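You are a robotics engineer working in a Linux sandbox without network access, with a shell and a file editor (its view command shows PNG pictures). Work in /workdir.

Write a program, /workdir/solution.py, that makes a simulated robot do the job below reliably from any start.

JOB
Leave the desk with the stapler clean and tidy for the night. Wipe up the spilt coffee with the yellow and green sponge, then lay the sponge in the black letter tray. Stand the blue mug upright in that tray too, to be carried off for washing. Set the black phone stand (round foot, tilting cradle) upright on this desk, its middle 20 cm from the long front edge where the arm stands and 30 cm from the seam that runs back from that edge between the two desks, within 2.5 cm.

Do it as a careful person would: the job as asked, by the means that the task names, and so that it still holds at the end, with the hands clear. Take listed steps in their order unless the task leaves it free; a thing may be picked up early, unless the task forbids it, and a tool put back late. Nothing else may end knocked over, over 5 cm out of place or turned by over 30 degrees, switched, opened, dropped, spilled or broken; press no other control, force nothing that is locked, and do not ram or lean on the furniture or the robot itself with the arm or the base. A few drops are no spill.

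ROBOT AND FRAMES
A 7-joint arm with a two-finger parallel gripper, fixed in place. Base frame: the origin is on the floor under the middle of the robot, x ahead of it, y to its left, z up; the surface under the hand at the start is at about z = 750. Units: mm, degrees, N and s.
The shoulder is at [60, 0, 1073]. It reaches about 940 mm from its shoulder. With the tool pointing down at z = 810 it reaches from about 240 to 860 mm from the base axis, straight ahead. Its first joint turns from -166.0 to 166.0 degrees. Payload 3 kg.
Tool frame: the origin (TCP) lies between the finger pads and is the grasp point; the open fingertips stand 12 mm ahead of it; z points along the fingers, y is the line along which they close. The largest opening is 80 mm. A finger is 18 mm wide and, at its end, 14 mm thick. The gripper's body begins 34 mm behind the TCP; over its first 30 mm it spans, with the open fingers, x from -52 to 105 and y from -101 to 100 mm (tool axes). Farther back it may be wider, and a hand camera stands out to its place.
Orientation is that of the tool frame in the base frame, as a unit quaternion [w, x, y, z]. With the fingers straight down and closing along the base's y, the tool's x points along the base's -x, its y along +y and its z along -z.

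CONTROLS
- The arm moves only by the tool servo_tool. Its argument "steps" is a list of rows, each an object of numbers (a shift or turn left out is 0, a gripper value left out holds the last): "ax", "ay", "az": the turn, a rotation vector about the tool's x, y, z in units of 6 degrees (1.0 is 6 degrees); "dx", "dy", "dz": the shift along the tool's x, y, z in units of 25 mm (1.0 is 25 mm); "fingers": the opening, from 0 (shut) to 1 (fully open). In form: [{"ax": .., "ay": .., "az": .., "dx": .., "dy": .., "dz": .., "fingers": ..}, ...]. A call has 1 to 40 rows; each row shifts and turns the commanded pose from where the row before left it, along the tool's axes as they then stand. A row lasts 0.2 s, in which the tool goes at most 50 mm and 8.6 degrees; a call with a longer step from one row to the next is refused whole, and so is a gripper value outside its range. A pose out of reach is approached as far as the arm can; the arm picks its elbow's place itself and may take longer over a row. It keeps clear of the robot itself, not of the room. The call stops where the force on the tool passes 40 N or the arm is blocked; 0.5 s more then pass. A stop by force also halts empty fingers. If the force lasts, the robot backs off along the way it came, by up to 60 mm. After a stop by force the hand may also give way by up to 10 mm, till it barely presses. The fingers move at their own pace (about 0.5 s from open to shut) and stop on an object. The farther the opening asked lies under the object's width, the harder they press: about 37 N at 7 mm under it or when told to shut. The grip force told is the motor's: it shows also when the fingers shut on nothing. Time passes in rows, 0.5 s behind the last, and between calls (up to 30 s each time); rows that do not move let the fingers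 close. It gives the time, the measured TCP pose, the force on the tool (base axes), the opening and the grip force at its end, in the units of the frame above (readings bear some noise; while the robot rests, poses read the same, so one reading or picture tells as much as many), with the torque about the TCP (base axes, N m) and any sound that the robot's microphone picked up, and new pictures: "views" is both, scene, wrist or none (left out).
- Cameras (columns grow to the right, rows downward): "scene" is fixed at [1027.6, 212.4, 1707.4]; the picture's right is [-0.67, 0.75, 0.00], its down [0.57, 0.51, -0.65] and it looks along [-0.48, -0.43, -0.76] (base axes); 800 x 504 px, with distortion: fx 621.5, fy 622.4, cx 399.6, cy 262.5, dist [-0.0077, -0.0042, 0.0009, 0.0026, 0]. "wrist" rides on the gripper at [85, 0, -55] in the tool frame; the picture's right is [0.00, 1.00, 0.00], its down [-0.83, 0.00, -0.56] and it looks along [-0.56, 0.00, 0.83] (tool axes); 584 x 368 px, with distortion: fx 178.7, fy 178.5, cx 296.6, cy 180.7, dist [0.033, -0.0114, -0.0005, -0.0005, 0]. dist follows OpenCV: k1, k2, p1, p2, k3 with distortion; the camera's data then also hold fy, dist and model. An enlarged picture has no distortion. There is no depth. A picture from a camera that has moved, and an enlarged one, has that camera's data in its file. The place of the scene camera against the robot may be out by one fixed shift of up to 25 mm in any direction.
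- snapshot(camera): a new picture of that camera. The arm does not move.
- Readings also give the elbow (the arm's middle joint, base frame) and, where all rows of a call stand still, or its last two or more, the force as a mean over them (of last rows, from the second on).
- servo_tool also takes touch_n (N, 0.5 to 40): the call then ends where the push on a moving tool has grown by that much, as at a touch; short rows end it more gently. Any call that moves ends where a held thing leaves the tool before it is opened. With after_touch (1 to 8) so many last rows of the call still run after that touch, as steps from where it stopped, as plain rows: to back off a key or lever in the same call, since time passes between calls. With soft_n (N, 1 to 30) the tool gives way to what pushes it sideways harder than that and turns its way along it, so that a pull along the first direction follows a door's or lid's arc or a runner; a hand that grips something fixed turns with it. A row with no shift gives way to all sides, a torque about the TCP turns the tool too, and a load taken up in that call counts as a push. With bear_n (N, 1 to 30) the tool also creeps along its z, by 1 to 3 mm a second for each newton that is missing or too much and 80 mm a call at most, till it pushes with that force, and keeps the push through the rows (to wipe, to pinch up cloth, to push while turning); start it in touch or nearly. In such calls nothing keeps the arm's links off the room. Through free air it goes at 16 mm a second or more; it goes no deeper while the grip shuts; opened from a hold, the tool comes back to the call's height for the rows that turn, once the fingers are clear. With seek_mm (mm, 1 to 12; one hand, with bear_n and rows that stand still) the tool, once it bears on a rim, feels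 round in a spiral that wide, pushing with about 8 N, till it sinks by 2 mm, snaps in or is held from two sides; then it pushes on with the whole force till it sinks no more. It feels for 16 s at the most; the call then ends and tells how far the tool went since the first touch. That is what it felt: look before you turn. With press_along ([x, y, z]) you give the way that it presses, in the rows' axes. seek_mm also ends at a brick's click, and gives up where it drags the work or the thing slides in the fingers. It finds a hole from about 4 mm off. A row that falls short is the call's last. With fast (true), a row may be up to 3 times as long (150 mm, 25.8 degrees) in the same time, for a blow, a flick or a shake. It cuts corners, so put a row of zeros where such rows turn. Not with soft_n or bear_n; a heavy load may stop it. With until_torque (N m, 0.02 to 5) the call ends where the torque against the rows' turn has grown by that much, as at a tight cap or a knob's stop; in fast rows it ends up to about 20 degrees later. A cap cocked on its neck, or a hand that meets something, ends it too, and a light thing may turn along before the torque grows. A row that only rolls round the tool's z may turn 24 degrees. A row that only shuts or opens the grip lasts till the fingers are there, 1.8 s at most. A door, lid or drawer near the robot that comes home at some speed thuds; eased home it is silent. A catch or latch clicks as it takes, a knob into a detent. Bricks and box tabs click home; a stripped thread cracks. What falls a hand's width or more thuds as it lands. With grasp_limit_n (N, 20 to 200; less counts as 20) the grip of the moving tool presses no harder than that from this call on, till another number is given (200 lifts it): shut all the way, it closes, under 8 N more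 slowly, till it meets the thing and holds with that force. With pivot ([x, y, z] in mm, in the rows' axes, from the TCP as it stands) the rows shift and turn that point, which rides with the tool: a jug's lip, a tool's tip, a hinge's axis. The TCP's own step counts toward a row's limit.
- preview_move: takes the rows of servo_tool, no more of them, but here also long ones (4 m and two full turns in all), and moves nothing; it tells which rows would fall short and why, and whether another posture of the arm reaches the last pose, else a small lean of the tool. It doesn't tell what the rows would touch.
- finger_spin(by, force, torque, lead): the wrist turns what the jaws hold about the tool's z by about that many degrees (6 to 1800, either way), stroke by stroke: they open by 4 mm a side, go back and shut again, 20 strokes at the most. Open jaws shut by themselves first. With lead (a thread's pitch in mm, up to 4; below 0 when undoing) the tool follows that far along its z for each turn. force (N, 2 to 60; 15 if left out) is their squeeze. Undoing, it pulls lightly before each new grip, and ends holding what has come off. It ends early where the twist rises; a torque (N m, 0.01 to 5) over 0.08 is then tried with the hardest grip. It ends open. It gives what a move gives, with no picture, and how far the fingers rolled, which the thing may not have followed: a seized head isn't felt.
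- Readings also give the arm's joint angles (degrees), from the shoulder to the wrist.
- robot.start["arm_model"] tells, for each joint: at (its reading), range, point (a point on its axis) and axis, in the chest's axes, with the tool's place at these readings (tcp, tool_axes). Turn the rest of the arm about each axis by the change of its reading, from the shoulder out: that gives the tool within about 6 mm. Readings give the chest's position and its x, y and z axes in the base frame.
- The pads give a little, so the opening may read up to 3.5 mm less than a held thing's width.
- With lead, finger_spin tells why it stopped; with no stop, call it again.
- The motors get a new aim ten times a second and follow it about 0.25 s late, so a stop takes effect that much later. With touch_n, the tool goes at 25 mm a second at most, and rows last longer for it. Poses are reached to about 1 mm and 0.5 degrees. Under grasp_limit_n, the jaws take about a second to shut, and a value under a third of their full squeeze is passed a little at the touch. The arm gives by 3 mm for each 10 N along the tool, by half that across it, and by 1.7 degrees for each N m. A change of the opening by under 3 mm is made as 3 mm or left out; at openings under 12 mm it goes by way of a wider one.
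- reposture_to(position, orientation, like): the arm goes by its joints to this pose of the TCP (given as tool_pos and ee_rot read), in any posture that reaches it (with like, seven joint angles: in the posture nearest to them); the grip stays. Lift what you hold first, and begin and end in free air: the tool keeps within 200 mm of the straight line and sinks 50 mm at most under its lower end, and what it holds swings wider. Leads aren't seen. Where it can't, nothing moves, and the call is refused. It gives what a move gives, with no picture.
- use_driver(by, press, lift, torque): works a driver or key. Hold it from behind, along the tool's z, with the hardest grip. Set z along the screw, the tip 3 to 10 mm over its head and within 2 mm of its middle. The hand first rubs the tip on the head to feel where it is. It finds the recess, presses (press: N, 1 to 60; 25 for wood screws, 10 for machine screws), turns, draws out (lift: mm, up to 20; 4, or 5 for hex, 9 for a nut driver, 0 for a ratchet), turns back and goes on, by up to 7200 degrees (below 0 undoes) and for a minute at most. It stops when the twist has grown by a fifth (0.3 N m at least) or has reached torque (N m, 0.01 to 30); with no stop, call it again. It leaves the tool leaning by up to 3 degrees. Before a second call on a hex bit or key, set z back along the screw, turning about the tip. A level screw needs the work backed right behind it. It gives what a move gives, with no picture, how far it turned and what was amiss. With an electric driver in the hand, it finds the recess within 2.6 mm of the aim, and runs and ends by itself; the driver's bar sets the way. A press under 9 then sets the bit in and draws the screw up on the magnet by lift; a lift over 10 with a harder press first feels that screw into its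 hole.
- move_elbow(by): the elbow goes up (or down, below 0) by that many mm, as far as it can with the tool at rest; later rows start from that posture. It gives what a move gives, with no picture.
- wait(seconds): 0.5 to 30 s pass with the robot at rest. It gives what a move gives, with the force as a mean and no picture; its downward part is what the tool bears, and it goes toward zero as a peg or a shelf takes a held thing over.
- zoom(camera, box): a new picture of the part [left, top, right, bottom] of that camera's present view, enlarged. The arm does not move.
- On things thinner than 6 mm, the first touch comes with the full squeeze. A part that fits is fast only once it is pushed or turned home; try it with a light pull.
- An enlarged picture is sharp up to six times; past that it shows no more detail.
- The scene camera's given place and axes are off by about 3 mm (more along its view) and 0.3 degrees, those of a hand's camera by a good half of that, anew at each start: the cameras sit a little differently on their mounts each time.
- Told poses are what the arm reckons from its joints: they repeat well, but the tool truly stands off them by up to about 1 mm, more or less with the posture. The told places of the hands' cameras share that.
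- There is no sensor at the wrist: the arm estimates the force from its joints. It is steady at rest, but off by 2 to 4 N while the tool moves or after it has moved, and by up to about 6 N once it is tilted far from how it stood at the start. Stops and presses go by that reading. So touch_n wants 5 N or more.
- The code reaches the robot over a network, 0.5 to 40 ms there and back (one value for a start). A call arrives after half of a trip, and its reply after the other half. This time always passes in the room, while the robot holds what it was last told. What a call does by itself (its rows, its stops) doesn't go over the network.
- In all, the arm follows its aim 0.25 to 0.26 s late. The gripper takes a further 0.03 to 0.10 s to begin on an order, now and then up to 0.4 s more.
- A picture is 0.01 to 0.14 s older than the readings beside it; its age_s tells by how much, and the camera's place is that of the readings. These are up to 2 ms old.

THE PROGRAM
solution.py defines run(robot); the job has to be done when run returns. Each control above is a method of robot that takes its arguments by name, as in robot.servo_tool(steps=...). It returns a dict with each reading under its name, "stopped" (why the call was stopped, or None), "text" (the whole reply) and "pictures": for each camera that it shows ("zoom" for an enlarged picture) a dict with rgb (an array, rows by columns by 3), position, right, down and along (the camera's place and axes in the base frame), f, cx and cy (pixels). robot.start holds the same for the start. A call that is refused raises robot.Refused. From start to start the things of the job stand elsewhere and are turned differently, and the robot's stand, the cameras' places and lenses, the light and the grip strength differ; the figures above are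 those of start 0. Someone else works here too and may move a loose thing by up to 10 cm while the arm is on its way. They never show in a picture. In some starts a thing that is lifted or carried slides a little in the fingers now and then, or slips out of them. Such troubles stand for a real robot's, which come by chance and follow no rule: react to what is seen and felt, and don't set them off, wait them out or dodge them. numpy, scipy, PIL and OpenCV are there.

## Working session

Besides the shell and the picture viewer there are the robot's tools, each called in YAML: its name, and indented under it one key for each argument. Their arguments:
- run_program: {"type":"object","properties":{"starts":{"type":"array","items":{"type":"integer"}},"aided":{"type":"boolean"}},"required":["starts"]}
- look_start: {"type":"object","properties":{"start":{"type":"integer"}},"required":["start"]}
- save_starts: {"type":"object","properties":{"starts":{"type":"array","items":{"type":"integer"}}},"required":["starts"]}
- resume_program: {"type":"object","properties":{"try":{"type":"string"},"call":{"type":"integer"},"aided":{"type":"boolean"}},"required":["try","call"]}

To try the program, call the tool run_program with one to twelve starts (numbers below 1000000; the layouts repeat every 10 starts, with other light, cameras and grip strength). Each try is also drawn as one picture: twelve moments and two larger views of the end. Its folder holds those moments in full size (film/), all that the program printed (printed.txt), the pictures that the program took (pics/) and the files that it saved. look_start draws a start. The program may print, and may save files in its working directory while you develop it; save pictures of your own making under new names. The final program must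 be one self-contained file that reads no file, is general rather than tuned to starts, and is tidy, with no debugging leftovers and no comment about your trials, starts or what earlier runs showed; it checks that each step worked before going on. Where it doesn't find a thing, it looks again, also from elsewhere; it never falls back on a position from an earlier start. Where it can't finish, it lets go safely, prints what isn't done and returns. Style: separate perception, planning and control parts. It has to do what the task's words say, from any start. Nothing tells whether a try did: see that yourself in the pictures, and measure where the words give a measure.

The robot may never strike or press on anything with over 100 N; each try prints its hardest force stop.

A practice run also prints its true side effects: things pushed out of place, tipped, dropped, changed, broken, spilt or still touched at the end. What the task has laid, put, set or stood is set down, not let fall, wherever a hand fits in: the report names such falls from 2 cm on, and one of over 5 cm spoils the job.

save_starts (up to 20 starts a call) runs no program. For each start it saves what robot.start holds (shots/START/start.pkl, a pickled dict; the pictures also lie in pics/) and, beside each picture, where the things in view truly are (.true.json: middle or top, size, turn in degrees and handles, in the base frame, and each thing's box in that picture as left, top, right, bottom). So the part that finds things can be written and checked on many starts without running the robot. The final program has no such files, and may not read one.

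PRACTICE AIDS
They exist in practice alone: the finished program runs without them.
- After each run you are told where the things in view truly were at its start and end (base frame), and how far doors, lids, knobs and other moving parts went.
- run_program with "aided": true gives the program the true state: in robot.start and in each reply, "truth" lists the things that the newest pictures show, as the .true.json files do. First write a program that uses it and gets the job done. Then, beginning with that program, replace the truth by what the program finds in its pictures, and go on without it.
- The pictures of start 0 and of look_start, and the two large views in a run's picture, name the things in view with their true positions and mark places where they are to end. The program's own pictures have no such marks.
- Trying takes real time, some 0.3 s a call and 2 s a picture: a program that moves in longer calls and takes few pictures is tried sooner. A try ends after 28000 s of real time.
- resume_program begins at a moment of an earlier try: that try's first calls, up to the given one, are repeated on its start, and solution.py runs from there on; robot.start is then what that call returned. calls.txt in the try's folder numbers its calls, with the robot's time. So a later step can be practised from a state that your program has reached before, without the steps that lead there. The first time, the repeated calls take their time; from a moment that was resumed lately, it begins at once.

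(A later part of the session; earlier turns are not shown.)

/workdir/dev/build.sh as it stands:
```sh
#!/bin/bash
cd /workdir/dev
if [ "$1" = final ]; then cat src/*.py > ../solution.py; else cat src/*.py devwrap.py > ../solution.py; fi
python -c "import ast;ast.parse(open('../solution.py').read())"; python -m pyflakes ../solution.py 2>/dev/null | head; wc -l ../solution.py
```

View /workdir/dev/t.png

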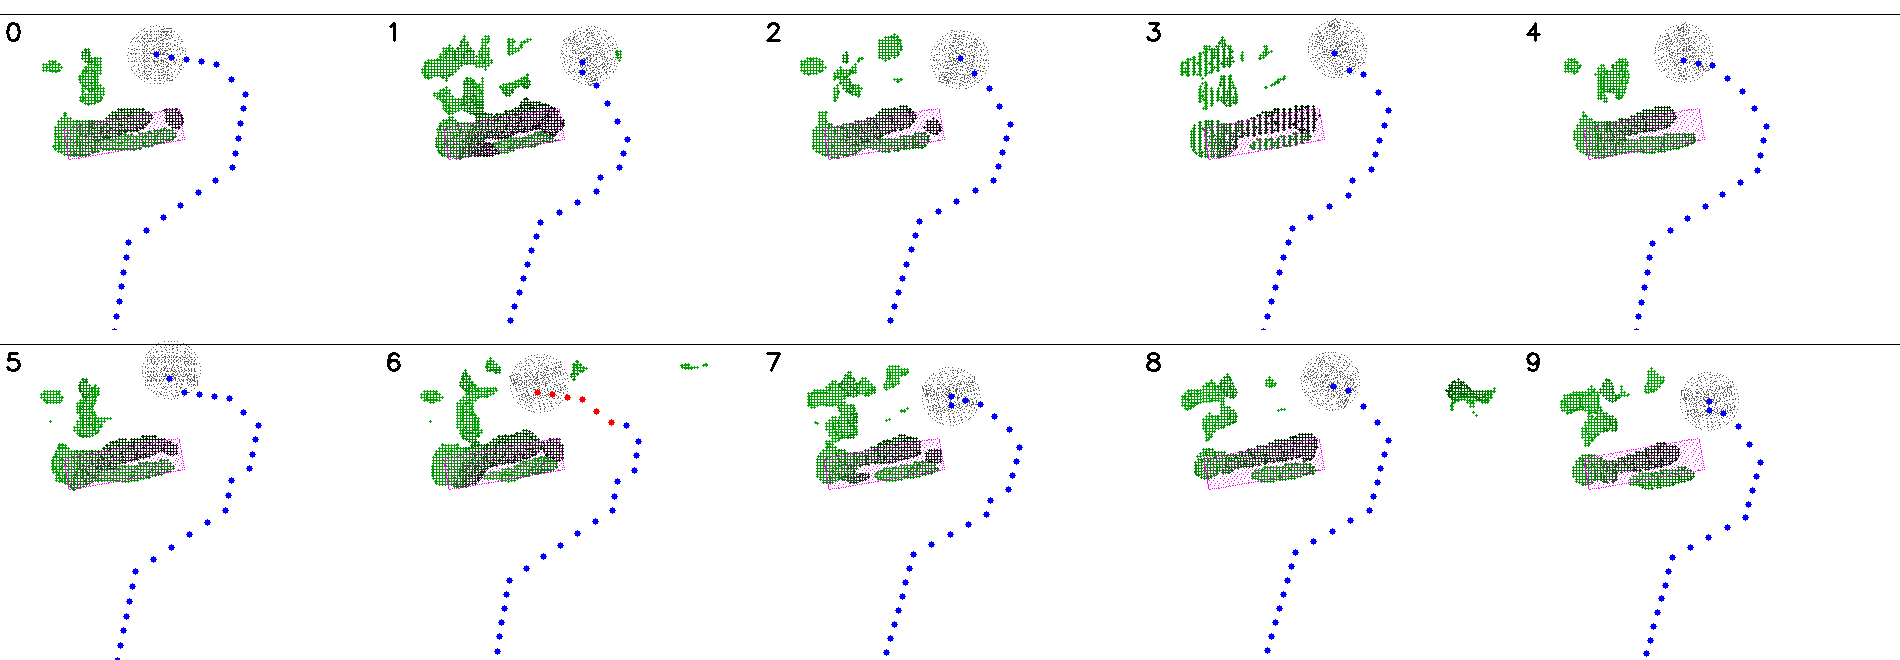

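```bash
cd /workdir/dev; ./build.sh; cat > sm.sh <<'EOF'
#!/bin/bash
# sm.sh PREFIX : short summary of the logs of a batch
for r in /workdir/runs/$1*; do echo "== $(basename $r) $(grep -c REPOST $r/log.txt) rep; $(grep END $r/log.txt | sed 's/  */ /g'); coffee $(grep coffee_left $r/log.txt | awk '{print $(NF-2)"/"$(NF-1)}' | xargs)"; grep -E "${2:-SETBACK|Error|SLID|TEXT}" $r/log.txt | cut -c1-160 | sed 's/  */ /g'; done
EOF
chmod +x sm.sh
```

```text
1867 ../solution.py
```

run_program:
  starts: [140,141,142,143,144,145,146,147,148,149]
  aided: true

```text
start 140: the program ran to its end; ended at 341 s after 206 calls; force stops 0; side effects: none; picture: runs/023_start140/film.png
truly, at the start (base frame, mm): sponge middle [383.0, -403.0, 766.0]; letter tray top [501.0, -749.0, 754.0], turned 90.0 degrees; mug middle [758.0, -439.0, 797.0], turned -64.0 degrees; phone stand middle [861.0, -157.0, 760.0], turned -178.0 degrees; front right desk top [590.0, -400.0, 750.0], turned -90.0 degrees
truly, at the end (base frame, mm): sponge middle [500.0, -730.0, 770.0]; letter tray top [501.0, -749.0, 754.0], turned 90.0 degrees; mug middle [408.0, -756.0, 801.0], turned -101.0 degrees; phone stand middle [498.0, -99.0, 760.0], turned -130.0 degrees; front right desk top [590.0, -400.0, 750.0], turned -90.0 degrees; phone stand cradle middle [503.0, -101.0, 787.0], turned to 0.0 degrees (shut 0.0, open 50.0)
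truly, parts that move: front right office chair backrest turns from 0 (shut) to 2 (open) degrees: -0 at the start, -0 to -0 on the way, -0 at the end; clamp jaw slides from 0 (shut) to 32 (open) mm: -0 at the start, -0 to -0 on the way, -0 at the end; stapler arm turns from 0 (shut) to 7 (open) degrees: 0 at the start, 0 to 0 on the way, 0 at the end; phone stand cradle turns from 0 (shut) to 50 (open) degrees: 0 at the start, 0 to 0 on the way, 0 at the end; staple magazine turns from 0 (shut) to 6 (open) degrees: -0 at the start, -0 to -0 on the way, -0 at the end; ball head camera plate turns from 0 (shut) to 120 (open) degrees: -0 at the start, -0 to -0 on the way, -0 at the end; ball head thumb screw turns from 0 (shut) to 180 (open) degrees: 0 at the start, 0 to 0 on the way, 0 at the end; front right office chair seat turns from 0 (shut) to 12 (open) degrees: -0 at the start, -0 to -0 on the way, -0 at the end
Setback in trying to put the sponge in the tray: the arm fell short of its aim.
Setback in trying to put the sponge in the tray: the arm fell short of its aim.
Setback in trying to put the sponge in the tray: the arm fell short of its aim.
Setback in trying to put the sponge in the tray: the arm fell short of its aim.
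Setback in trying to put the sponge in the tray: the arm fell short of its aim.
Setback in trying to put the sponge in the tray: the arm fell short of its aim.
Setback in trying to put the sponge in the tray: the arm fell short of its aim.
Setback in trying to put the sponge in the tray: the arm fell short of its aim.
Setback in trying to put the mug in the tray: the arm fell short of its aim.
Setback in trying to put the mug in the tray: the arm fell short of its aim.
Setback in trying to put the mug in the tray: the arm fell short of its aim.
Setback in trying to put the mug in the tray: the arm fell short of its aim.
Setback in trying to put the mug in the tray: the arm fell short of its aim.
Setback in trying to put the mug in the tray: the arm fell short of its aim.
Setback in trying to put the mug in the tray: the arm fell short of its aim.
Setback in trying to put the mug in the tray: the arm fell short of its aim.
Not done: put the sponge in the tray; put the mug in the tray.

start 141: the program ran to its end; ended at 363 s after 196 calls; force stops 0; side effects: none; picture: runs/023_start141/film.png
truly, at the start (base frame, mm): sponge middle [307.0, 377.0, 766.0]; letter tray top [782.0, 436.0, 754.0], turned 105.0 degrees; mug middle [473.0, 735.0, 797.0], turned -83.0 degrees; phone stand middle [259.0, 863.0, 760.0], turned 117.0 degrees; front right desk top [450.0, 590.0, 750.0], turned 0.0 degrees
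truly, at the end (base frame, mm): sponge middle [753.0, 429.0, 770.0]; letter tray top [782.0, 436.0, 754.0], turned 105.0 degrees; mug middle [677.0, 439.0, 801.0], turned -79.0 degrees; phone stand middle [154.0, 501.0, 760.0], turned 30.0 degrees; front right desk top [450.0, 590.0, 750.0], turned 0.0 degrees; phone stand cradle middle [150.0, 504.0, 787.0], turned to 0.0 degrees (shut 0.0, open 50.0)
truly, parts that move: stapler arm turns from 0 (shut) to 7 (open) degrees: 0 at the start, 0 to 0 on the way, 0 at the end; clamp jaw slides from 0 (shut) to 32 (open) mm: -0 at the start, -0 to -0 on the way, -0 at the end; phone stand cradle turns from 0 (shut) to 50 (open) degrees: 0 at the start, 0 to 0.1 on the way, 0 at the end; staple magazine turns from 0 (shut) to 6 (open) degrees: -0 at the start, -0 to -0 on the way, -0 at the end; ball head camera plate turns from 0 (shut) to 120 (open) degrees: -0 at the start, -0 to -0 on the way, -0 at the end; ball head thumb screw turns from 0 (shut) to 180 (open) degrees: 0 at the start, 0 to 0 on the way, 0 at the end; front right office chair backrest turns from 0 (shut) to 2 (open) degrees: -0 at the start, -0 to -0 on the way, -0 at the end; front right office chair seat turns from 0 (shut) to 12 (open) degrees: -0 at the start, -0 to -0 on the way, -0 at the end
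Setback in trying to set the phone stand at its place: the arm fell short of its aim.
The desk is clean and tidy.

start 142: the program ran to its end; ended at 280 s after 168 calls; force stops 0; side effects: none; picture: runs/023_start142/film.png
truly, at the start (base frame, mm): sponge middle [363.0, -295.0, 766.0]; letter tray top [368.0, -584.0, 754.0], turned 172.0 degrees; mug middle [716.0, -421.0, 797.0], turned 165.0 degrees; phone stand middle [809.0, -201.0, 760.0], turned -14.0 degrees; front right desk top [540.0, -400.0, 750.0], turned -90.0 degrees; stapler arm middle [736.0, -126.0, 792.0], turned to 0.0 degrees (shut 0.0, open 7.0); staple magazine middle [736.0, -123.0, 771.0], turned to -0.0 degrees (shut 0.0, open 6.0); stapler middle [736.0, -124.0, 763.0], turned -80.0 degrees
truly, at the end (base frame, mm): sponge middle [389.0, -513.0, 770.0]; letter tray top [368.0, -584.0, 754.0], turned 172.0 degrees; mug middle [396.0, -609.0, 801.0], turned 142.0 degrees; phone stand middle [448.0, -102.0, 760.0], turned 60.0 degrees; front right desk top [540.0, -400.0, 750.0], turned -90.0 degrees; phone stand cradle middle [443.0, -101.0, 787.0], turned to 0.2 degrees (shut 0.0, open 50.0)
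truly, parts that move: stapler arm turns from 0 (shut) to 7 (open) degrees: 0 at the start, 0 to 0 on the way, 0 at the end; staple magazine turns from 0 (shut) to 6 (open) degrees: -0 at the start, -0 to -0 on the way, -0 at the end; clamp jaw slides from 0 (shut) to 32 (open) mm: -0 at the start, -0 to -0 on the way, -0 at the end; phone stand cradle turns from 0 (shut) to 50 (open) degrees: 0 at the start, 0 to 0.2 on the way, 0.2 at the end; ball head camera plate turns from 0 (shut) to 120 (open) degrees: -0 at the start, -0 to -0 on the way, -0 at the end; ball head thumb screw turns from 0 (shut) to 180 (open) degrees: 0 at the start, 0 to 0 on the way, 0 at the end; front right office chair backrest turns from 0 (shut) to 2 (open) degrees: -0 at the start, -0 to -0 on the way, -0 at the end; front right office chair seat turns from 0 (shut) to 12 (open) degrees: -0 at the start, -0 to -0 on the way, -0 at the end
The desk is clean and tidy.

start 143: the program ran to its end; ended at 358 s after 215 calls; force stops 0; side effects: none; picture: runs/023_start143/film.png
truly, at the start (base frame, mm): sponge middle [452.0, 367.0, 766.0]; letter tray top [713.0, 505.0, 754.0], turned -162.0 degrees; mug middle [402.0, 788.0, 797.0], turned -145.0 degrees; phone stand middle [250.0, 818.0, 760.0], turned -57.0 degrees; front right desk top [450.0, 540.0, 750.0], turned 0.0 degrees; stapler arm middle [176.0, 736.0, 792.0], turned to 0.0 degrees (shut 0.0, open 7.0); staple magazine middle [173.0, 736.0, 771.0], turned to -0.0 degrees (shut 0.0, open 6.0); stapler middle [174.0, 736.0, 763.0], turned 10.0 degrees; camera ball head middle [139.0, 793.0, 767.0], turned 0.0 degrees; ball head thumb screw middle [110.0, 796.0, 768.0], turned to 0.0 degrees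 (shut 0.0, open 180.0)
truly, at the end (base frame, mm): sponge middle [687.0, 447.0, 770.0]; letter tray top [714.0, 504.0, 754.0], turned -162.0 degrees; mug middle [691.0, 573.0, 801.0], turned -162.0 degrees; phone stand middle [153.0, 448.0, 760.0], turned -30.0 degrees; front right desk top [450.0, 540.0, 750.0], turned 0.0 degrees; phone stand cradle middle [154.0, 453.0, 787.0], turned to 0.1 degrees (shut 0.0, open 50.0)
truly, parts that move: stapler arm turns from 0 (shut) to 7 (open) degrees: 0 at the start, 0 to 0 on the way, 0 at the end; staple magazine turns from 0 (shut) to 6 (open) degrees: -0 at the start, -0 to -0 on the way, -0 at the end; ball head thumb screw turns from 0 (shut) to 180 (open) degrees: 0 at the start, 0 to 0 on the way, 0 at the end; clamp jaw slides from 0 (shut) to 32 (open) mm: -0 at the start, -0 to -0 on the way, -0 at the end; phone stand cradle turns from 0 (shut) to 50 (open) degrees: 0 at the start, 0 to 0.1 on the way, 0.1 at the end; ball head camera plate turns from 0 (shut) to 120 (open) degrees: -0 at the start, -0 to -0 on the way, -0 at the end; front right office chair backrest turns from 0 (shut) to 2 (open) degrees: -0 at the start, -0 to -0 on the way, -0 at the end; front right office chair seat turns from 0 (shut) to 12 (open) degrees: -0 at the start, -0 to -0 on the way, -0 at the end
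Setback in trying to put the mug in the tray: the mug has slipped out of the fingers.
Setback in trying to put the mug in the tray: the sponge may have been moved.
Setback in trying to put the mug in the tray: the sponge may have been moved.
The desk is clean and tidy.

start 144: the program ran to its end; ended at 146 s after 135 calls; force stops 0; side effects: none; picture: runs/023_start144/film.png
truly, at the start (base frame, mm): sponge middle [353.0, -289.0, 766.0]; letter tray top [504.0, -770.0, 754.0], turned 85.0 degrees; mug middle [553.0, -523.0, 797.0], turned 36.0 degrees; phone stand middle [764.0, -214.0, 760.0], turned -155.0 degrees; front right desk top [490.0, -450.0, 750.0], turned -90.0 degrees; stapler arm middle [686.0, -176.0, 792.0], turned to 0.0 degrees (shut 0.0, open 7.0); staple magazine middle [686.0, -173.0, 771.0], turned to -0.0 degrees (shut 0.0, open 6.0); stapler middle [686.0, -174.0, 763.0], turned -80.0 degrees; camera ball head middle [743.0, -139.0, 767.0], turned -90.0 degrees; phone stand cradle middle [768.0, -217.0, 787.0], turned to 0.0 degrees (shut 0.0, open 50.0); ball head thumb screw middle [746.0, -110.0, 768.0], turned to 0.0 degrees (shut 0.0, open 180.0); ball head camera plate middle [767.0, -158.0, 767.0], turned to -0.0 degrees (shut 0.0, open 120.0)
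truly, at the end (base frame, mm): sponge middle [434.0, -405.0, 766.0]; letter tray top [504.0, -770.0, 754.0], turned 85.0 degrees; mug middle [553.0, -523.0, 797.0], turned 36.0 degrees; phone stand middle [764.0, -214.0, 760.0], turned -155.0 degrees; front right desk top [490.0, -450.0, 750.0], turned -90.0 degrees; stapler arm middle [686.0, -176.0, 792.0], turned to 0.0 degrees (shut 0.0, open 7.0); staple magazine middle [686.0, -173.0, 771.0], turned to -0.0 degrees (shut 0.0, open 6.0); stapler middle [686.0, -174.0, 763.0], turned -80.0 degrees; phone clamp middle [742.0, -596.0, 763.0], turned -91.0 degrees; letter tray middle [504.0, -770.0, 782.0], turned 85.0 degrees; phone stand cradle middle [768.0, -217.0, 787.0], turned to 0.0 degrees (shut 0.0, open 50.0); clamp jaw middle [780.0, -597.0, 761.0], slid to -0.0 (shut 0.0, open 32.0); camera ball head middle [743.0, -139.0, 767.0], turned -90.0 degrees
truly, parts that move: stapler arm turns from 0 (shut) to 7 (open) degrees: 0 at the start, 0 to 0 on the way, 0 at the end; staple magazine turns from 0 (shut) to 6 (open) degrees: -0 at the start, -0 to -0 on the way, -0 at the end; phone stand cradle turns from 0 (shut) to 50 (open) degrees: 0 at the start, 0 to 0 on the way, 0 at the end; ball head thumb screw turns from 0 (shut) to 180 (open) degrees: 0 at the start, 0 to 0 on the way, 0 at the end; ball head camera plate turns from 0 (shut) to 120 (open) degrees: -0 at the start, -0 to -0 on the way, -0 at the end; clamp jaw slides from 0 (shut) to 32 (open) mm: -0 at the start, -0 to -0 on the way, -0 at the end; front right office chair backrest turns from 0 (shut) to 2 (open) degrees: -0 at the start, -0 to -0 on the way, -0 at the end; front right office chair seat turns from 0 (shut) to 12 (open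) degrees: -0 at the start, -0 to -0 on the way, -0 at the end
s aim.
Setback in trying to wipe up the coffee: the arm fell short of its aim.
Setback in trying to wipe up the coffee: the arm fell short of its aim.
Setback in trying to wipe up the coffee: the arm fell short of its aim.
Setback in trying to wipe up the coffee: the arm fell short of its aim.
Setback in trying to wipe up the coffee: the arm fell short of its aim.
Setback in trying to wipe up the coffee: the arm fell short of its aim.
Setback in trying to put the sponge in the tray: the arm fell short of its aim.
Setback in trying to put the sponge in the tray: the arm fell short of its aim.
Setback in trying to put the sponge in the tray: the arm fell short of its aim.
Setback in trying to put the sponge in the tray: the arm fell short of its aim.
Setback in trying to put the sponge in the tray: the arm fell short of its aim.
Setback in trying to put the sponge in the tray: the arm fell short of its aim.
Setback in trying to put the sponge in the tray: the arm fell short of its aim.
Setback in trying to put the sponge in the tray: the arm fell short of its aim.
Setback in trying to put the mug in the tray: the arm fell short of its aim.
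Setback in trying to put the mug in the tray: the arm fell short of its aim.
Setback in trying to put the mug in the tray: the arm fell short of its aim.
Setback in trying to put the mug in the tray: the arm fell short of its aim.
Setback in trying to put the mug in the tray: the arm fell short of its aim.
Setback in trying to put the mug in the tray: the arm fell short of its aim.
Setback in trying to put the mug in the tray: the arm fell short of its aim.
Setback in trying to put the mug in the tray: the arm fell short of its aim.
Setback in trying to set the phone stand at its place: the arm fell short of its aim.
Setback in trying to set the phone stand at its place: the arm fell short of its aim.
Setback in trying to set the phone stand at its place: the arm fell short of its aim.
Setback in trying to set the phone stand at its place: the arm fell short of its aim.
Setback in trying to set the phone stand at its place: the arm fell short of its aim.
Setback in trying to set the phone stand at its place: the arm fell short of its aim.
Setback in trying to set the phone stand at its place: the arm fell short of its aim.
Setback in trying to set the phone stand at its place: the arm fell short of its aim.
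Not done: wipe up the coffee; put the sponge in the tray; put the mug in the tray; set the phone stand at its place.

start 145: the program ran to its end; ended at 335 s after 185 calls; force stops 0; side effects: none; picture: runs/023_start145/film.png
truly, at the start (base frame, mm): sponge middle [479.0, 297.0, 766.0]; letter tray top [827.0, 420.0, 754.0], turned 35.0 degrees; mug middle [483.0, 725.0, 797.0], turned -54.0 degrees; phone stand middle [321.0, 828.0, 760.0], turned 180.0 degrees; front right desk top [550.0, 540.0, 750.0], turned 0.0 degrees; stapler arm middle [276.0, 736.0, 792.0], turned to 0.0 degrees (shut 0.0, open 7.0); staple magazine middle [273.0, 736.0, 771.0], turned to -0.0 degrees (shut 0.0, open 6.0); stapler middle [274.0, 736.0, 763.0], turned 10.0 degrees
truly, at the end (base frame, mm): sponge middle [812.0, 408.0, 770.0]; letter tray top [827.0, 420.0, 754.0], turned 35.0 degrees; mug middle [743.0, 459.0, 801.0], turned -100.0 degrees; phone stand middle [253.0, 447.0, 760.0], turned -142.0 degrees; front right desk top [550.0, 540.0, 750.0], turned 0.0 degrees; phone stand cradle middle [257.0, 445.0, 787.0], turned to 0.0 degrees (shut 0.0, open 50.0)
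truly, parts that move: stapler arm turns from 0 (shut) to 7 (open) degrees: 0 at the start, 0 to 0 on the way, 0 at the end; staple magazine turns from 0 (shut) to 6 (open) degrees: -0 at the start, -0 to -0 on the way, -0 at the end; front right office chair backrest turns from 0 (shut) to 2 (open) degrees: -0 at the start, -0 to -0 on the way, -0 at the end; phone stand cradle turns from 0 (shut) to 50 (open) degrees: 0 at the start, 0 to 0 on the way, 0 at the end; clamp jaw slides from 0 (shut) to 32 (open) mm: -0 at the start, -0 to -0 on the way, -0 at the end; ball head camera plate turns from 0 (shut) to 120 (open) degrees: -0 at the start, -0 to -0 on the way, -0 at the end; ball head thumb screw turns from 0 (shut) to 180 (open) degrees: 0 at the start, 0 to 0 on the way, 0 at the end; front right office chair seat turns from 0 (shut) to 12 (open) degrees: -0 at the start, -0 to -0 on the way, -0 at the end
The desk is clean and tidy.

start 146: the program ran to its end; ended at 418 s after 233 calls; force stops 0; side effects: none; picture: runs/023_start146/film.png
truly, at the start (base frame, mm): sponge middle [202.0, 611.0, 766.0]; letter tray top [737.0, 490.0, 754.0], turned 103.0 degrees; mug middle [388.0, 786.0, 797.0], turned 70.0 degrees; phone stand middle [210.0, 865.0, 761.0], turned 15.0 degrees; front right desk top [450.0, 590.0, 750.0], turned 0.0 degrees; stapler arm middle [176.0, 786.0, 792.0], turned to 0.0 degrees (shut 0.0, open 7.0); staple magazine middle [173.0, 786.0, 771.0], turned to -0.0 degrees (shut 0.0, open 6.0); stapler middle [174.0, 786.0, 763.0], turned 10.0 degrees
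truly, at the end (base frame, mm): sponge middle [708.0, 484.0, 770.0]; letter tray top [737.0, 490.0, 754.0], turned 103.0 degrees; mug middle [635.0, 524.0, 801.0], turned 43.0 degrees; phone stand middle [159.0, 501.0, 760.0], turned 10.0 degrees; front right desk top [450.0, 590.0, 750.0], turned 0.0 degrees; phone stand cradle middle [156.0, 505.0, 787.0], turned to 0.1 degrees (shut 0.0, open 50.0)
truly, parts that move: stapler arm turns from 0 (shut) to 7 (open) degrees: 0 at the start, 0 to 0 on the way, 0 at the end; staple magazine turns from 0 (shut) to 6 (open) degrees: -0 at the start, -0 to -0 on the way, -0 at the end; phone stand cradle turns from 0 (shut) to 50 (open) degrees: -0 at the start, -0 to 0.1 on the way, 0.1 at the end; ball head thumb screw turns from 0 (shut) to 180 (open) degrees: 0 at the start, 0 to 0 on the way, 0 at the end; ball head camera plate turns from 0 (shut) to 120 (open) degrees: 0 at the start, 0 to 0 on the way, 0 at the end; clamp jaw slides from 0 (shut) to 32 (open) mm: -0 at the start, -0 to -0 on the way, -0 at the end; front right office chair seat turns from 0 (shut) to 12 (open) degrees: -0 at the start, -0 to -0 on the way, -0 at the end; front right office chair backrest turns from 0 (shut) to 2 (open) degrees: -0 at the start, -0 to -0 on the way, -0 at the end
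Setback in trying to put the mug in the tray: the tray may have been moved.
Setback in trying to set the phone stand at its place: its check failed.
The desk is clean and tidy.

start 147: the program ran to its end; ended at 304 s after 177 calls; force stops 0; side effects: none; picture: runs/023_start147/film.png
truly, at the start (base frame, mm): sponge middle [277.0, 520.0, 766.0]; letter tray top [764.0, 513.0, 754.0], turned -127.0 degrees; mug middle [427.0, 695.0, 797.0], turned 26.0 degrees; phone stand middle [291.0, 804.0, 760.0], turned 9.0 degrees; front right desk top [500.0, 540.0, 750.0], turned 0.0 degrees
truly, at the end (base frame, mm): sponge middle [669.0, 560.0, 770.0]; mug middle [739.0, 479.0, 801.0], turned -4.0 degrees; phone stand middle [205.0, 450.0, 760.0], turned 48.0 degrees; front right desk top [500.0, 540.0, 750.0], turned 0.0 degrees; phone stand cradle middle [200.0, 452.0, 787.0], turned to 0.2 degrees (shut 0.0, open 50.0)
truly, parts that move: stapler arm turns from 0 (shut) to 7 (open) degrees: 0 at the start, 0 to 0 on the way, 0 at the end; staple magazine turns from 0 (shut) to 6 (open) degrees: -0 at the start, -0 to -0 on the way, -0 at the end; phone stand cradle turns from 0 (shut) to 50 (open) degrees: 0 at the start, 0 to 0.2 on the way, 0.2 at the end; ball head thumb screw turns from 0 (shut) to 180 (open) degrees: 0 at the start, 0 to 0 on the way, 0 at the end; ball head camera plate turns from 0 (shut) to 120 (open) degrees: -0 at the start, -0 to -0 on the way, -0 at the end; clamp jaw slides from 0 (shut) to 32 (open) mm: -0 at the start, -0 to -0 on the way, -0 at the end; front right office chair seat turns from 0 (shut) to 12 (open) degrees: -0 at the start, -0 to -0 on the way, -0 at the end
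The desk is clean and tidy.

start 148: the program ran to its end; ended at 284 s after 171 calls; force stops 0; side effects: none; picture: runs/023_start148/film.png
truly, at the start (base frame, mm): sponge middle [286.0, -315.0, 766.0]; letter tray top [385.0, -646.0, 754.0], turned -131.0 degrees; mug middle [715.0, -403.0, 797.0], turned 35.0 degrees; phone stand middle [768.0, -239.0, 760.0], turned 53.0 degrees; front right desk top [490.0, -450.0, 750.0], turned -90.0 degrees; stapler arm middle [686.0, -176.0, 792.0], turned to 0.0 degrees (shut 0.0, open 7.0); staple magazine middle [686.0, -173.0, 771.0], turned to -0.0 degrees (shut 0.0, open 6.0); stapler middle [686.0, -174.0, 763.0], turned -81.0 degrees; camera ball head middle [743.0, -139.0, 767.0], turned -90.0 degrees; phone stand cradle middle [763.0, -238.0, 787.0], turned to 0.0 degrees (shut 0.0, open 50.0); ball head camera plate middle [767.0, -158.0, 767.0], turned to -0.0 degrees (shut 0.0, open 120.0)
truly, at the end (base frame, mm): sponge middle [338.0, -607.0, 770.0]; letter tray top [385.0, -646.0, 754.0], turned -131.0 degrees; mug middle [481.0, -670.0, 801.0], turned 7.0 degrees; phone stand middle [394.0, -157.0, 760.0], turned 60.0 degrees; front right desk top [490.0, -450.0, 750.0], turned -90.0 degrees; phone stand cradle middle [389.0, -156.0, 787.0], turned to 0.3 degrees (shut 0.0, open 50.0)
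truly, parts that move: stapler arm turns from 0 (shut) to 7 (open) degrees: 0 at the start, 0 to 0 on the way, 0 at the end; staple magazine turns from 0 (shut) to 6 (open) degrees: -0 at the start, -0 to -0 on the way, -0 at the end; phone stand cradle turns from 0 (shut) to 50 (open) degrees: 0 at the start, 0 to 0.3 on the way, 0.3 at the end; ball head camera plate turns from 0 (shut) to 120 (open) degrees: -0 at the start, -0 to -0 on the way, -0 at the end; clamp jaw slides from 0 (shut) to 32 (open) mm: -0 at the start, -0 to -0 on the way, -0 at the end; ball head thumb screw turns from 0 (shut) to 180 (open) degrees: 0 at the start, 0 to 0 on the way, 0 at the end; front right office chair backrest turns from 0 (shut) to 2 (open) degrees: -0 at the start, -0 to -0 on the way, -0 at the end; front right office chair seat turns from 0 (shut) to 12 (open) degrees: -0 at the start, -0 to -0 on the way, -0 at the end
The desk is clean and tidy.

start 149: the program ran to its end; ended at 277 s after 170 calls; force stops 0; side effects: none; picture: runs/023_start149/film.png
truly, at the start (base frame, mm): sponge middle [269.0, -418.0, 766.0]; letter tray top [464.0, -814.0, 754.0], turned -48.0 degrees; mug middle [578.0, -495.0, 797.0], turned 0.0 degrees; phone stand middle [754.0, -241.0, 760.0], turned -81.0 degrees; front right desk top [490.0, -450.0, 750.0], turned -90.0 degrees; front right office chair backrest middle [25.0, -453.0, 623.0], turned to -0.0 degrees (shut 0.0, open 2.0)
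truly, at the end (base frame, mm): sponge middle [428.0, -773.0, 770.0]; letter tray top [464.0, -814.0, 754.0], turned -48.0 degrees; mug middle [511.0, -718.0, 801.0], turned -21.0 degrees; phone stand middle [403.0, -150.0, 760.0], turned -1.0 degrees; front right desk top [490.0, -450.0, 750.0], turned -90.0 degrees; phone stand cradle middle [401.0, -145.0, 787.0], turned to 0.3 degrees (shut 0.0, open 50.0)
truly, parts that move: front right office chair backrest turns from 0 (shut) to 2 (open) degrees: -0 at the start, -0 to -0 on the way, -0 at the end; clamp jaw slides from 0 (shut) to 32 (open) mm: -0 at the start, -0 to -0 on the way, -0 at the end; phone stand cradle turns from 0 (shut) to 50 (open) degrees: 0 at the start, 0 to 0.3 on the way, 0.3 at the end; stapler arm turns from 0 (shut) to 7 (open) degrees: 0 at the start, 0 to 0 on the way, 0 at the end; staple magazine turns from 0 (shut) to 6 (open) degrees: -0 at the start, -0 to -0 on the way, -0 at the end; ball head camera plate turns from 0 (shut) to 120 (open) degrees: -0 at the start, -0 to -0 on the way, -0 at the end; ball head thumb screw turns from 0 (shut) to 180 (open) degrees: 0 at the start, 0 to 0 on the way, 0 at the end; front right office chair seat turns from 0 (shut) to 12 (open) degrees: -0 at the start, -0 to -0 on the way, -0 at the end
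The desk is clean and tidy.
```

```bash
cd /workdir/dev && ls && cat sm.sh lg.sh && ls /workdir | head -50 && wc -l src/*
```

```text
base.py
build.sh
c1.py
c2.py
c3.py
corner0.pkl
corner1.pkl
corner2.pkl
corner3.pkl
corner4.pkl
corner5.pkl
corner6.pkl
corner7.pkl
corner8.pkl
corner9.pkl
devwrap.py
e1.py
e2.py
e3.py
e4.py
e5.py
e6.py
ed.py
exp.sh
fit_stand.py
fit_stapler.py
h1.py
inj.sh
inject.py
k1.py
k2.py
lg.sh
lib.py
m1.py
m2.py
m_scene0.png
m_scene1.png
m_scene2.png
m_wrist0.png
m_wrist1.png
m_wrist2.png
mont.py
o1.txt
o2.txt
offs.pkl
pl.py
pose5.pkl
pose7.pkl
room5.pkl
room7.pkl
s1.py
s2.py
s3.py
sm.sh
sol.py
sp.py
src
src_v1
src_v2
src_v3
stand.pkl
t.png
t1.py
t2.png
t2.py
t3.py
t4.py
t5.png
t5.py
t6.py
t7.png
t7.py
t8.py
t9.py
tile.py
u1.py
u2.py
v1.py
v2.py
v3.py
v4.py
v5.py
v6.py
v7.py
viz.py
vs.py
w1.py
w2.py
w3.py
w4.py
w5.py
w6.py
w7.py
w8.py
w9.py
x1.py
#!/bin/bash
# sm.sh PREFIX : short summary of the logs of a batch
for r in /workdir/runs/$1*; do echo "== $(basename $r) $(grep -c REPOST $r/log.txt) rep; $(grep END $r/log.txt | sed 's/  */ /g'); coffee $(grep coffee_left $r/log.txt | awk '{print $(NF-2)"/"$(NF-1)}' | xargs)"; grep -E "${2:-SETBACK|Error|SLID|TEXT}" $r/log.txt | cut -c1-160 | sed 's/  */ /g'; done
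#!/bin/bash
# lg.sh RUN FROM TO : log lines between calls
awk -v a=$2 -v b=$3 '{n=substr($0,2,3)+0; if(n>=a&&n<=b) print}' /workdir/runs/*$1/log.txt | cut -c1-${4:-175} | sed 's/  */ /g'
dev
pics
runs
shots
solution.py
start0
  264 src/10_geometry.py
  474 src/20_perception.py
  472 src/30_planning.py
  147 src/40_control.py
  407 src/50_job.py
 1764 total
```

```bash
cd /workdir/dev && cat src/40_control.py
```

```text
# ======================================================================================
# Control
# ======================================================================================

ROWS_PER_CALL = 40
ROW_SHIFT_UNIT, ROW_TURN_UNIT = 25.0, 6.0
SURE_TOUCH = 16.0


def rows_along(poses, longest, widest=7.5):
    """Servo rows from pose to pose, none longer than longest or turning by more than widest."""
    rows = []
    for a, b in zip(poses, poses[1:]):
        way = a[:3, :3].T @ (place(b) - place(a))
        spin = Rotation.from_matrix(a[:3, :3].T @ b[:3, :3]).as_rotvec()
        size = max(np.linalg.norm(way) / longest, np.degrees(np.linalg.norm(spin)) / widest)
        count = int(np.ceil(size - 1e-3))
        for i in range(count):
            step = Rotation.from_rotvec(-spin * i / count).apply(way) / count / ROW_SHIFT_UNIT
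            angles = np.degrees(spin) / count / ROW_TURN_UNIT
            rows.append(dict(zip(("dx", "dy", "dz", "ax", "ay", "az"), map(float, (*step, *angles)))))
    return rows


class Arm:
    """The robot's controls in terms of poses, and what its hand holds."""

    def __init__(self, robot):
        self.robot = robot
        self.state = robot.start
        self.chain = Chain(robot.start["arm_model"])
        self.load = None
        self.camera_offset, self.least_white = np.zeros(3), 1.0

    @property
    def tool(self):
        pose = shift(*np.array(self.state["tool_pos"], float))
        pose[:3, :3] = Rotation.from_quat(np.roll(self.state["ee_rot"], -1)).as_matrix()
        return pose

    @property
    def opening(self):
        return float(self.state["width"])

    @property
    def body(self):
        return body_points(self.opening, self.load)

    @property
    def is_gripping(self):
        return self.opening > 2.5 and self.state["finger_force"] > 4.0

    def call(self, control, **arguments):
        try:
            return getattr(self.robot, control)(**arguments)
        except self.robot.Refused as refusal:
            raise Setback(f"the robot refused a call: {refusal}") from refusal

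    def servo(self, poses, step, **options):
        """Goes through the poses; tells why it stopped on the way, if it did."""
        rows = rows_along([self.tool, *poses], step)
        for first in range(0, len(rows), ROWS_PER_CALL):
            self.state = self.call("servo_tool", steps=rows[first:first + ROWS_PER_CALL], **options)
            stopped = self.state["stopped"]
            self.check_grip()
            if stopped:
                return stopped
        return None

    def check_grip(self):
        """A slack grip may be a slide that the fingers catch again, so it is read a second time."""
        if self.load and not self.is_gripping:
            self.state = self.call("wait", seconds=0.7)
            if not self.is_gripping:
                raise Setback(f"the {self.load.kind.name} has slipped out of the fingers")

    def follow(self, poses, step=35.0):
        """Goes through the poses, and makes sure that it has arrived."""
        stopped = self.servo(poses, step)
        if not stopped and self.misses(poses[-1], 2.5, 1.0):
            stopped = self.servo(poses[-1:], 10.0)
        if stopped or self.misses(poses[-1], 6.0, 3.0):
            raise Setback(stopped or "the arm fell short of its aim")

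    def misses(self, pose, length, angle):
        return np.linalg.norm(place(self.tool) - place(pose)) > length or angle_between(self.tool, pose) > angle

    def sweep(self, route):
        """Follows a route through free air. Where the wrist is nearly straight, the servo would
        wind up the forearm, so there it goes by stages and unwinds it between them."""
        stages = 1 + len(route) // 7 if wrist_state(route)[1].min() < 30.0 else 1
        for stage in np.array_split(route, stages):
            if stages > 1:
                self.unwind()
            self.follow(stage)

    def unwind(self):
        joints = np.array(self.state["joint angles"], float)
        if abs(joints[4]) > 42.0:
            pose = {"position": list(self.state["tool_pos"]), "orientation": list(self.state["ee_rot"])}
            with contextlib.suppress(self.robot.Refused):
                for posture in self.chain.straightening(joints):
                    self.state = self.robot.reposture_to(like=posture.tolist(), **pose)
            self.check_grip()

    def rise(self, z, step=12.0):
        self.follow([moved(self.tool, max(z - place(self.tool)[2], 0.0) * UP)], step)

    def feel_down(self, pose, force=5.0):
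        """Sinks slowly toward a pose; tells whether it touched something first. The force reading
        wanders, so a touch well short of the pose counts only if it comes twice at one height."""
        for _ in range(4):
            if not self.servo([pose], 3.0, touch_n=force):
                return False
            touch = self.tool
            if place(touch)[2] - place(pose)[2] < SURE_TOUCH:
                return True
            self.servo([moved(touch, 4.0 * UP)], 4.0)
            if self.servo([moved(touch, -5.0 * UP)], 2.0, touch_n=force):
                return True
        return True

    def set_fingers(self, opening):
        self.state = self.call("servo_tool", steps=[{"fingers": opening / FULL_OPENING}])

    def view(self, picture):
        hand = [apply(self.tool, part) for part in [PALM] + fingers(self.opening)]
        return View(picture, hand, self.camera_offset, self.least_white)

    def look(self):
        """The hand camera's whole view."""
        return self.view(self.call("snapshot", camera="wrist")["pictures"]["wrist"])

    def look_closer(self, target, width):
        """An enlargement of the hand camera's view that shows this width round the target."""
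        lens = self.robot.start["pictures"]["wrist"]
        whole = np.array(np.shape(lens["rgb"])[1::-1])
        x, y, depth = apply(inverse(self.tool @ CAMERA), target[None])[0]
        size = whole * np.clip(width * lens["f"] / depth / whole[1], 0.25, 0.9)
        corner = np.clip(np.array([x, y]) * lens["f"] / depth + (lens["cx"], lens["cy"]) - size / 2, 0.0, whole - size)
        box = [int(value) for value in (*corner, *(corner + size))]
        return self.view(self.call("zoom", camera="wrist", box=box)["pictures"]["zoom"])

    def look_from_room(self):
        return View(self.call("snapshot", camera="scene")["pictures"]["scene"])
```

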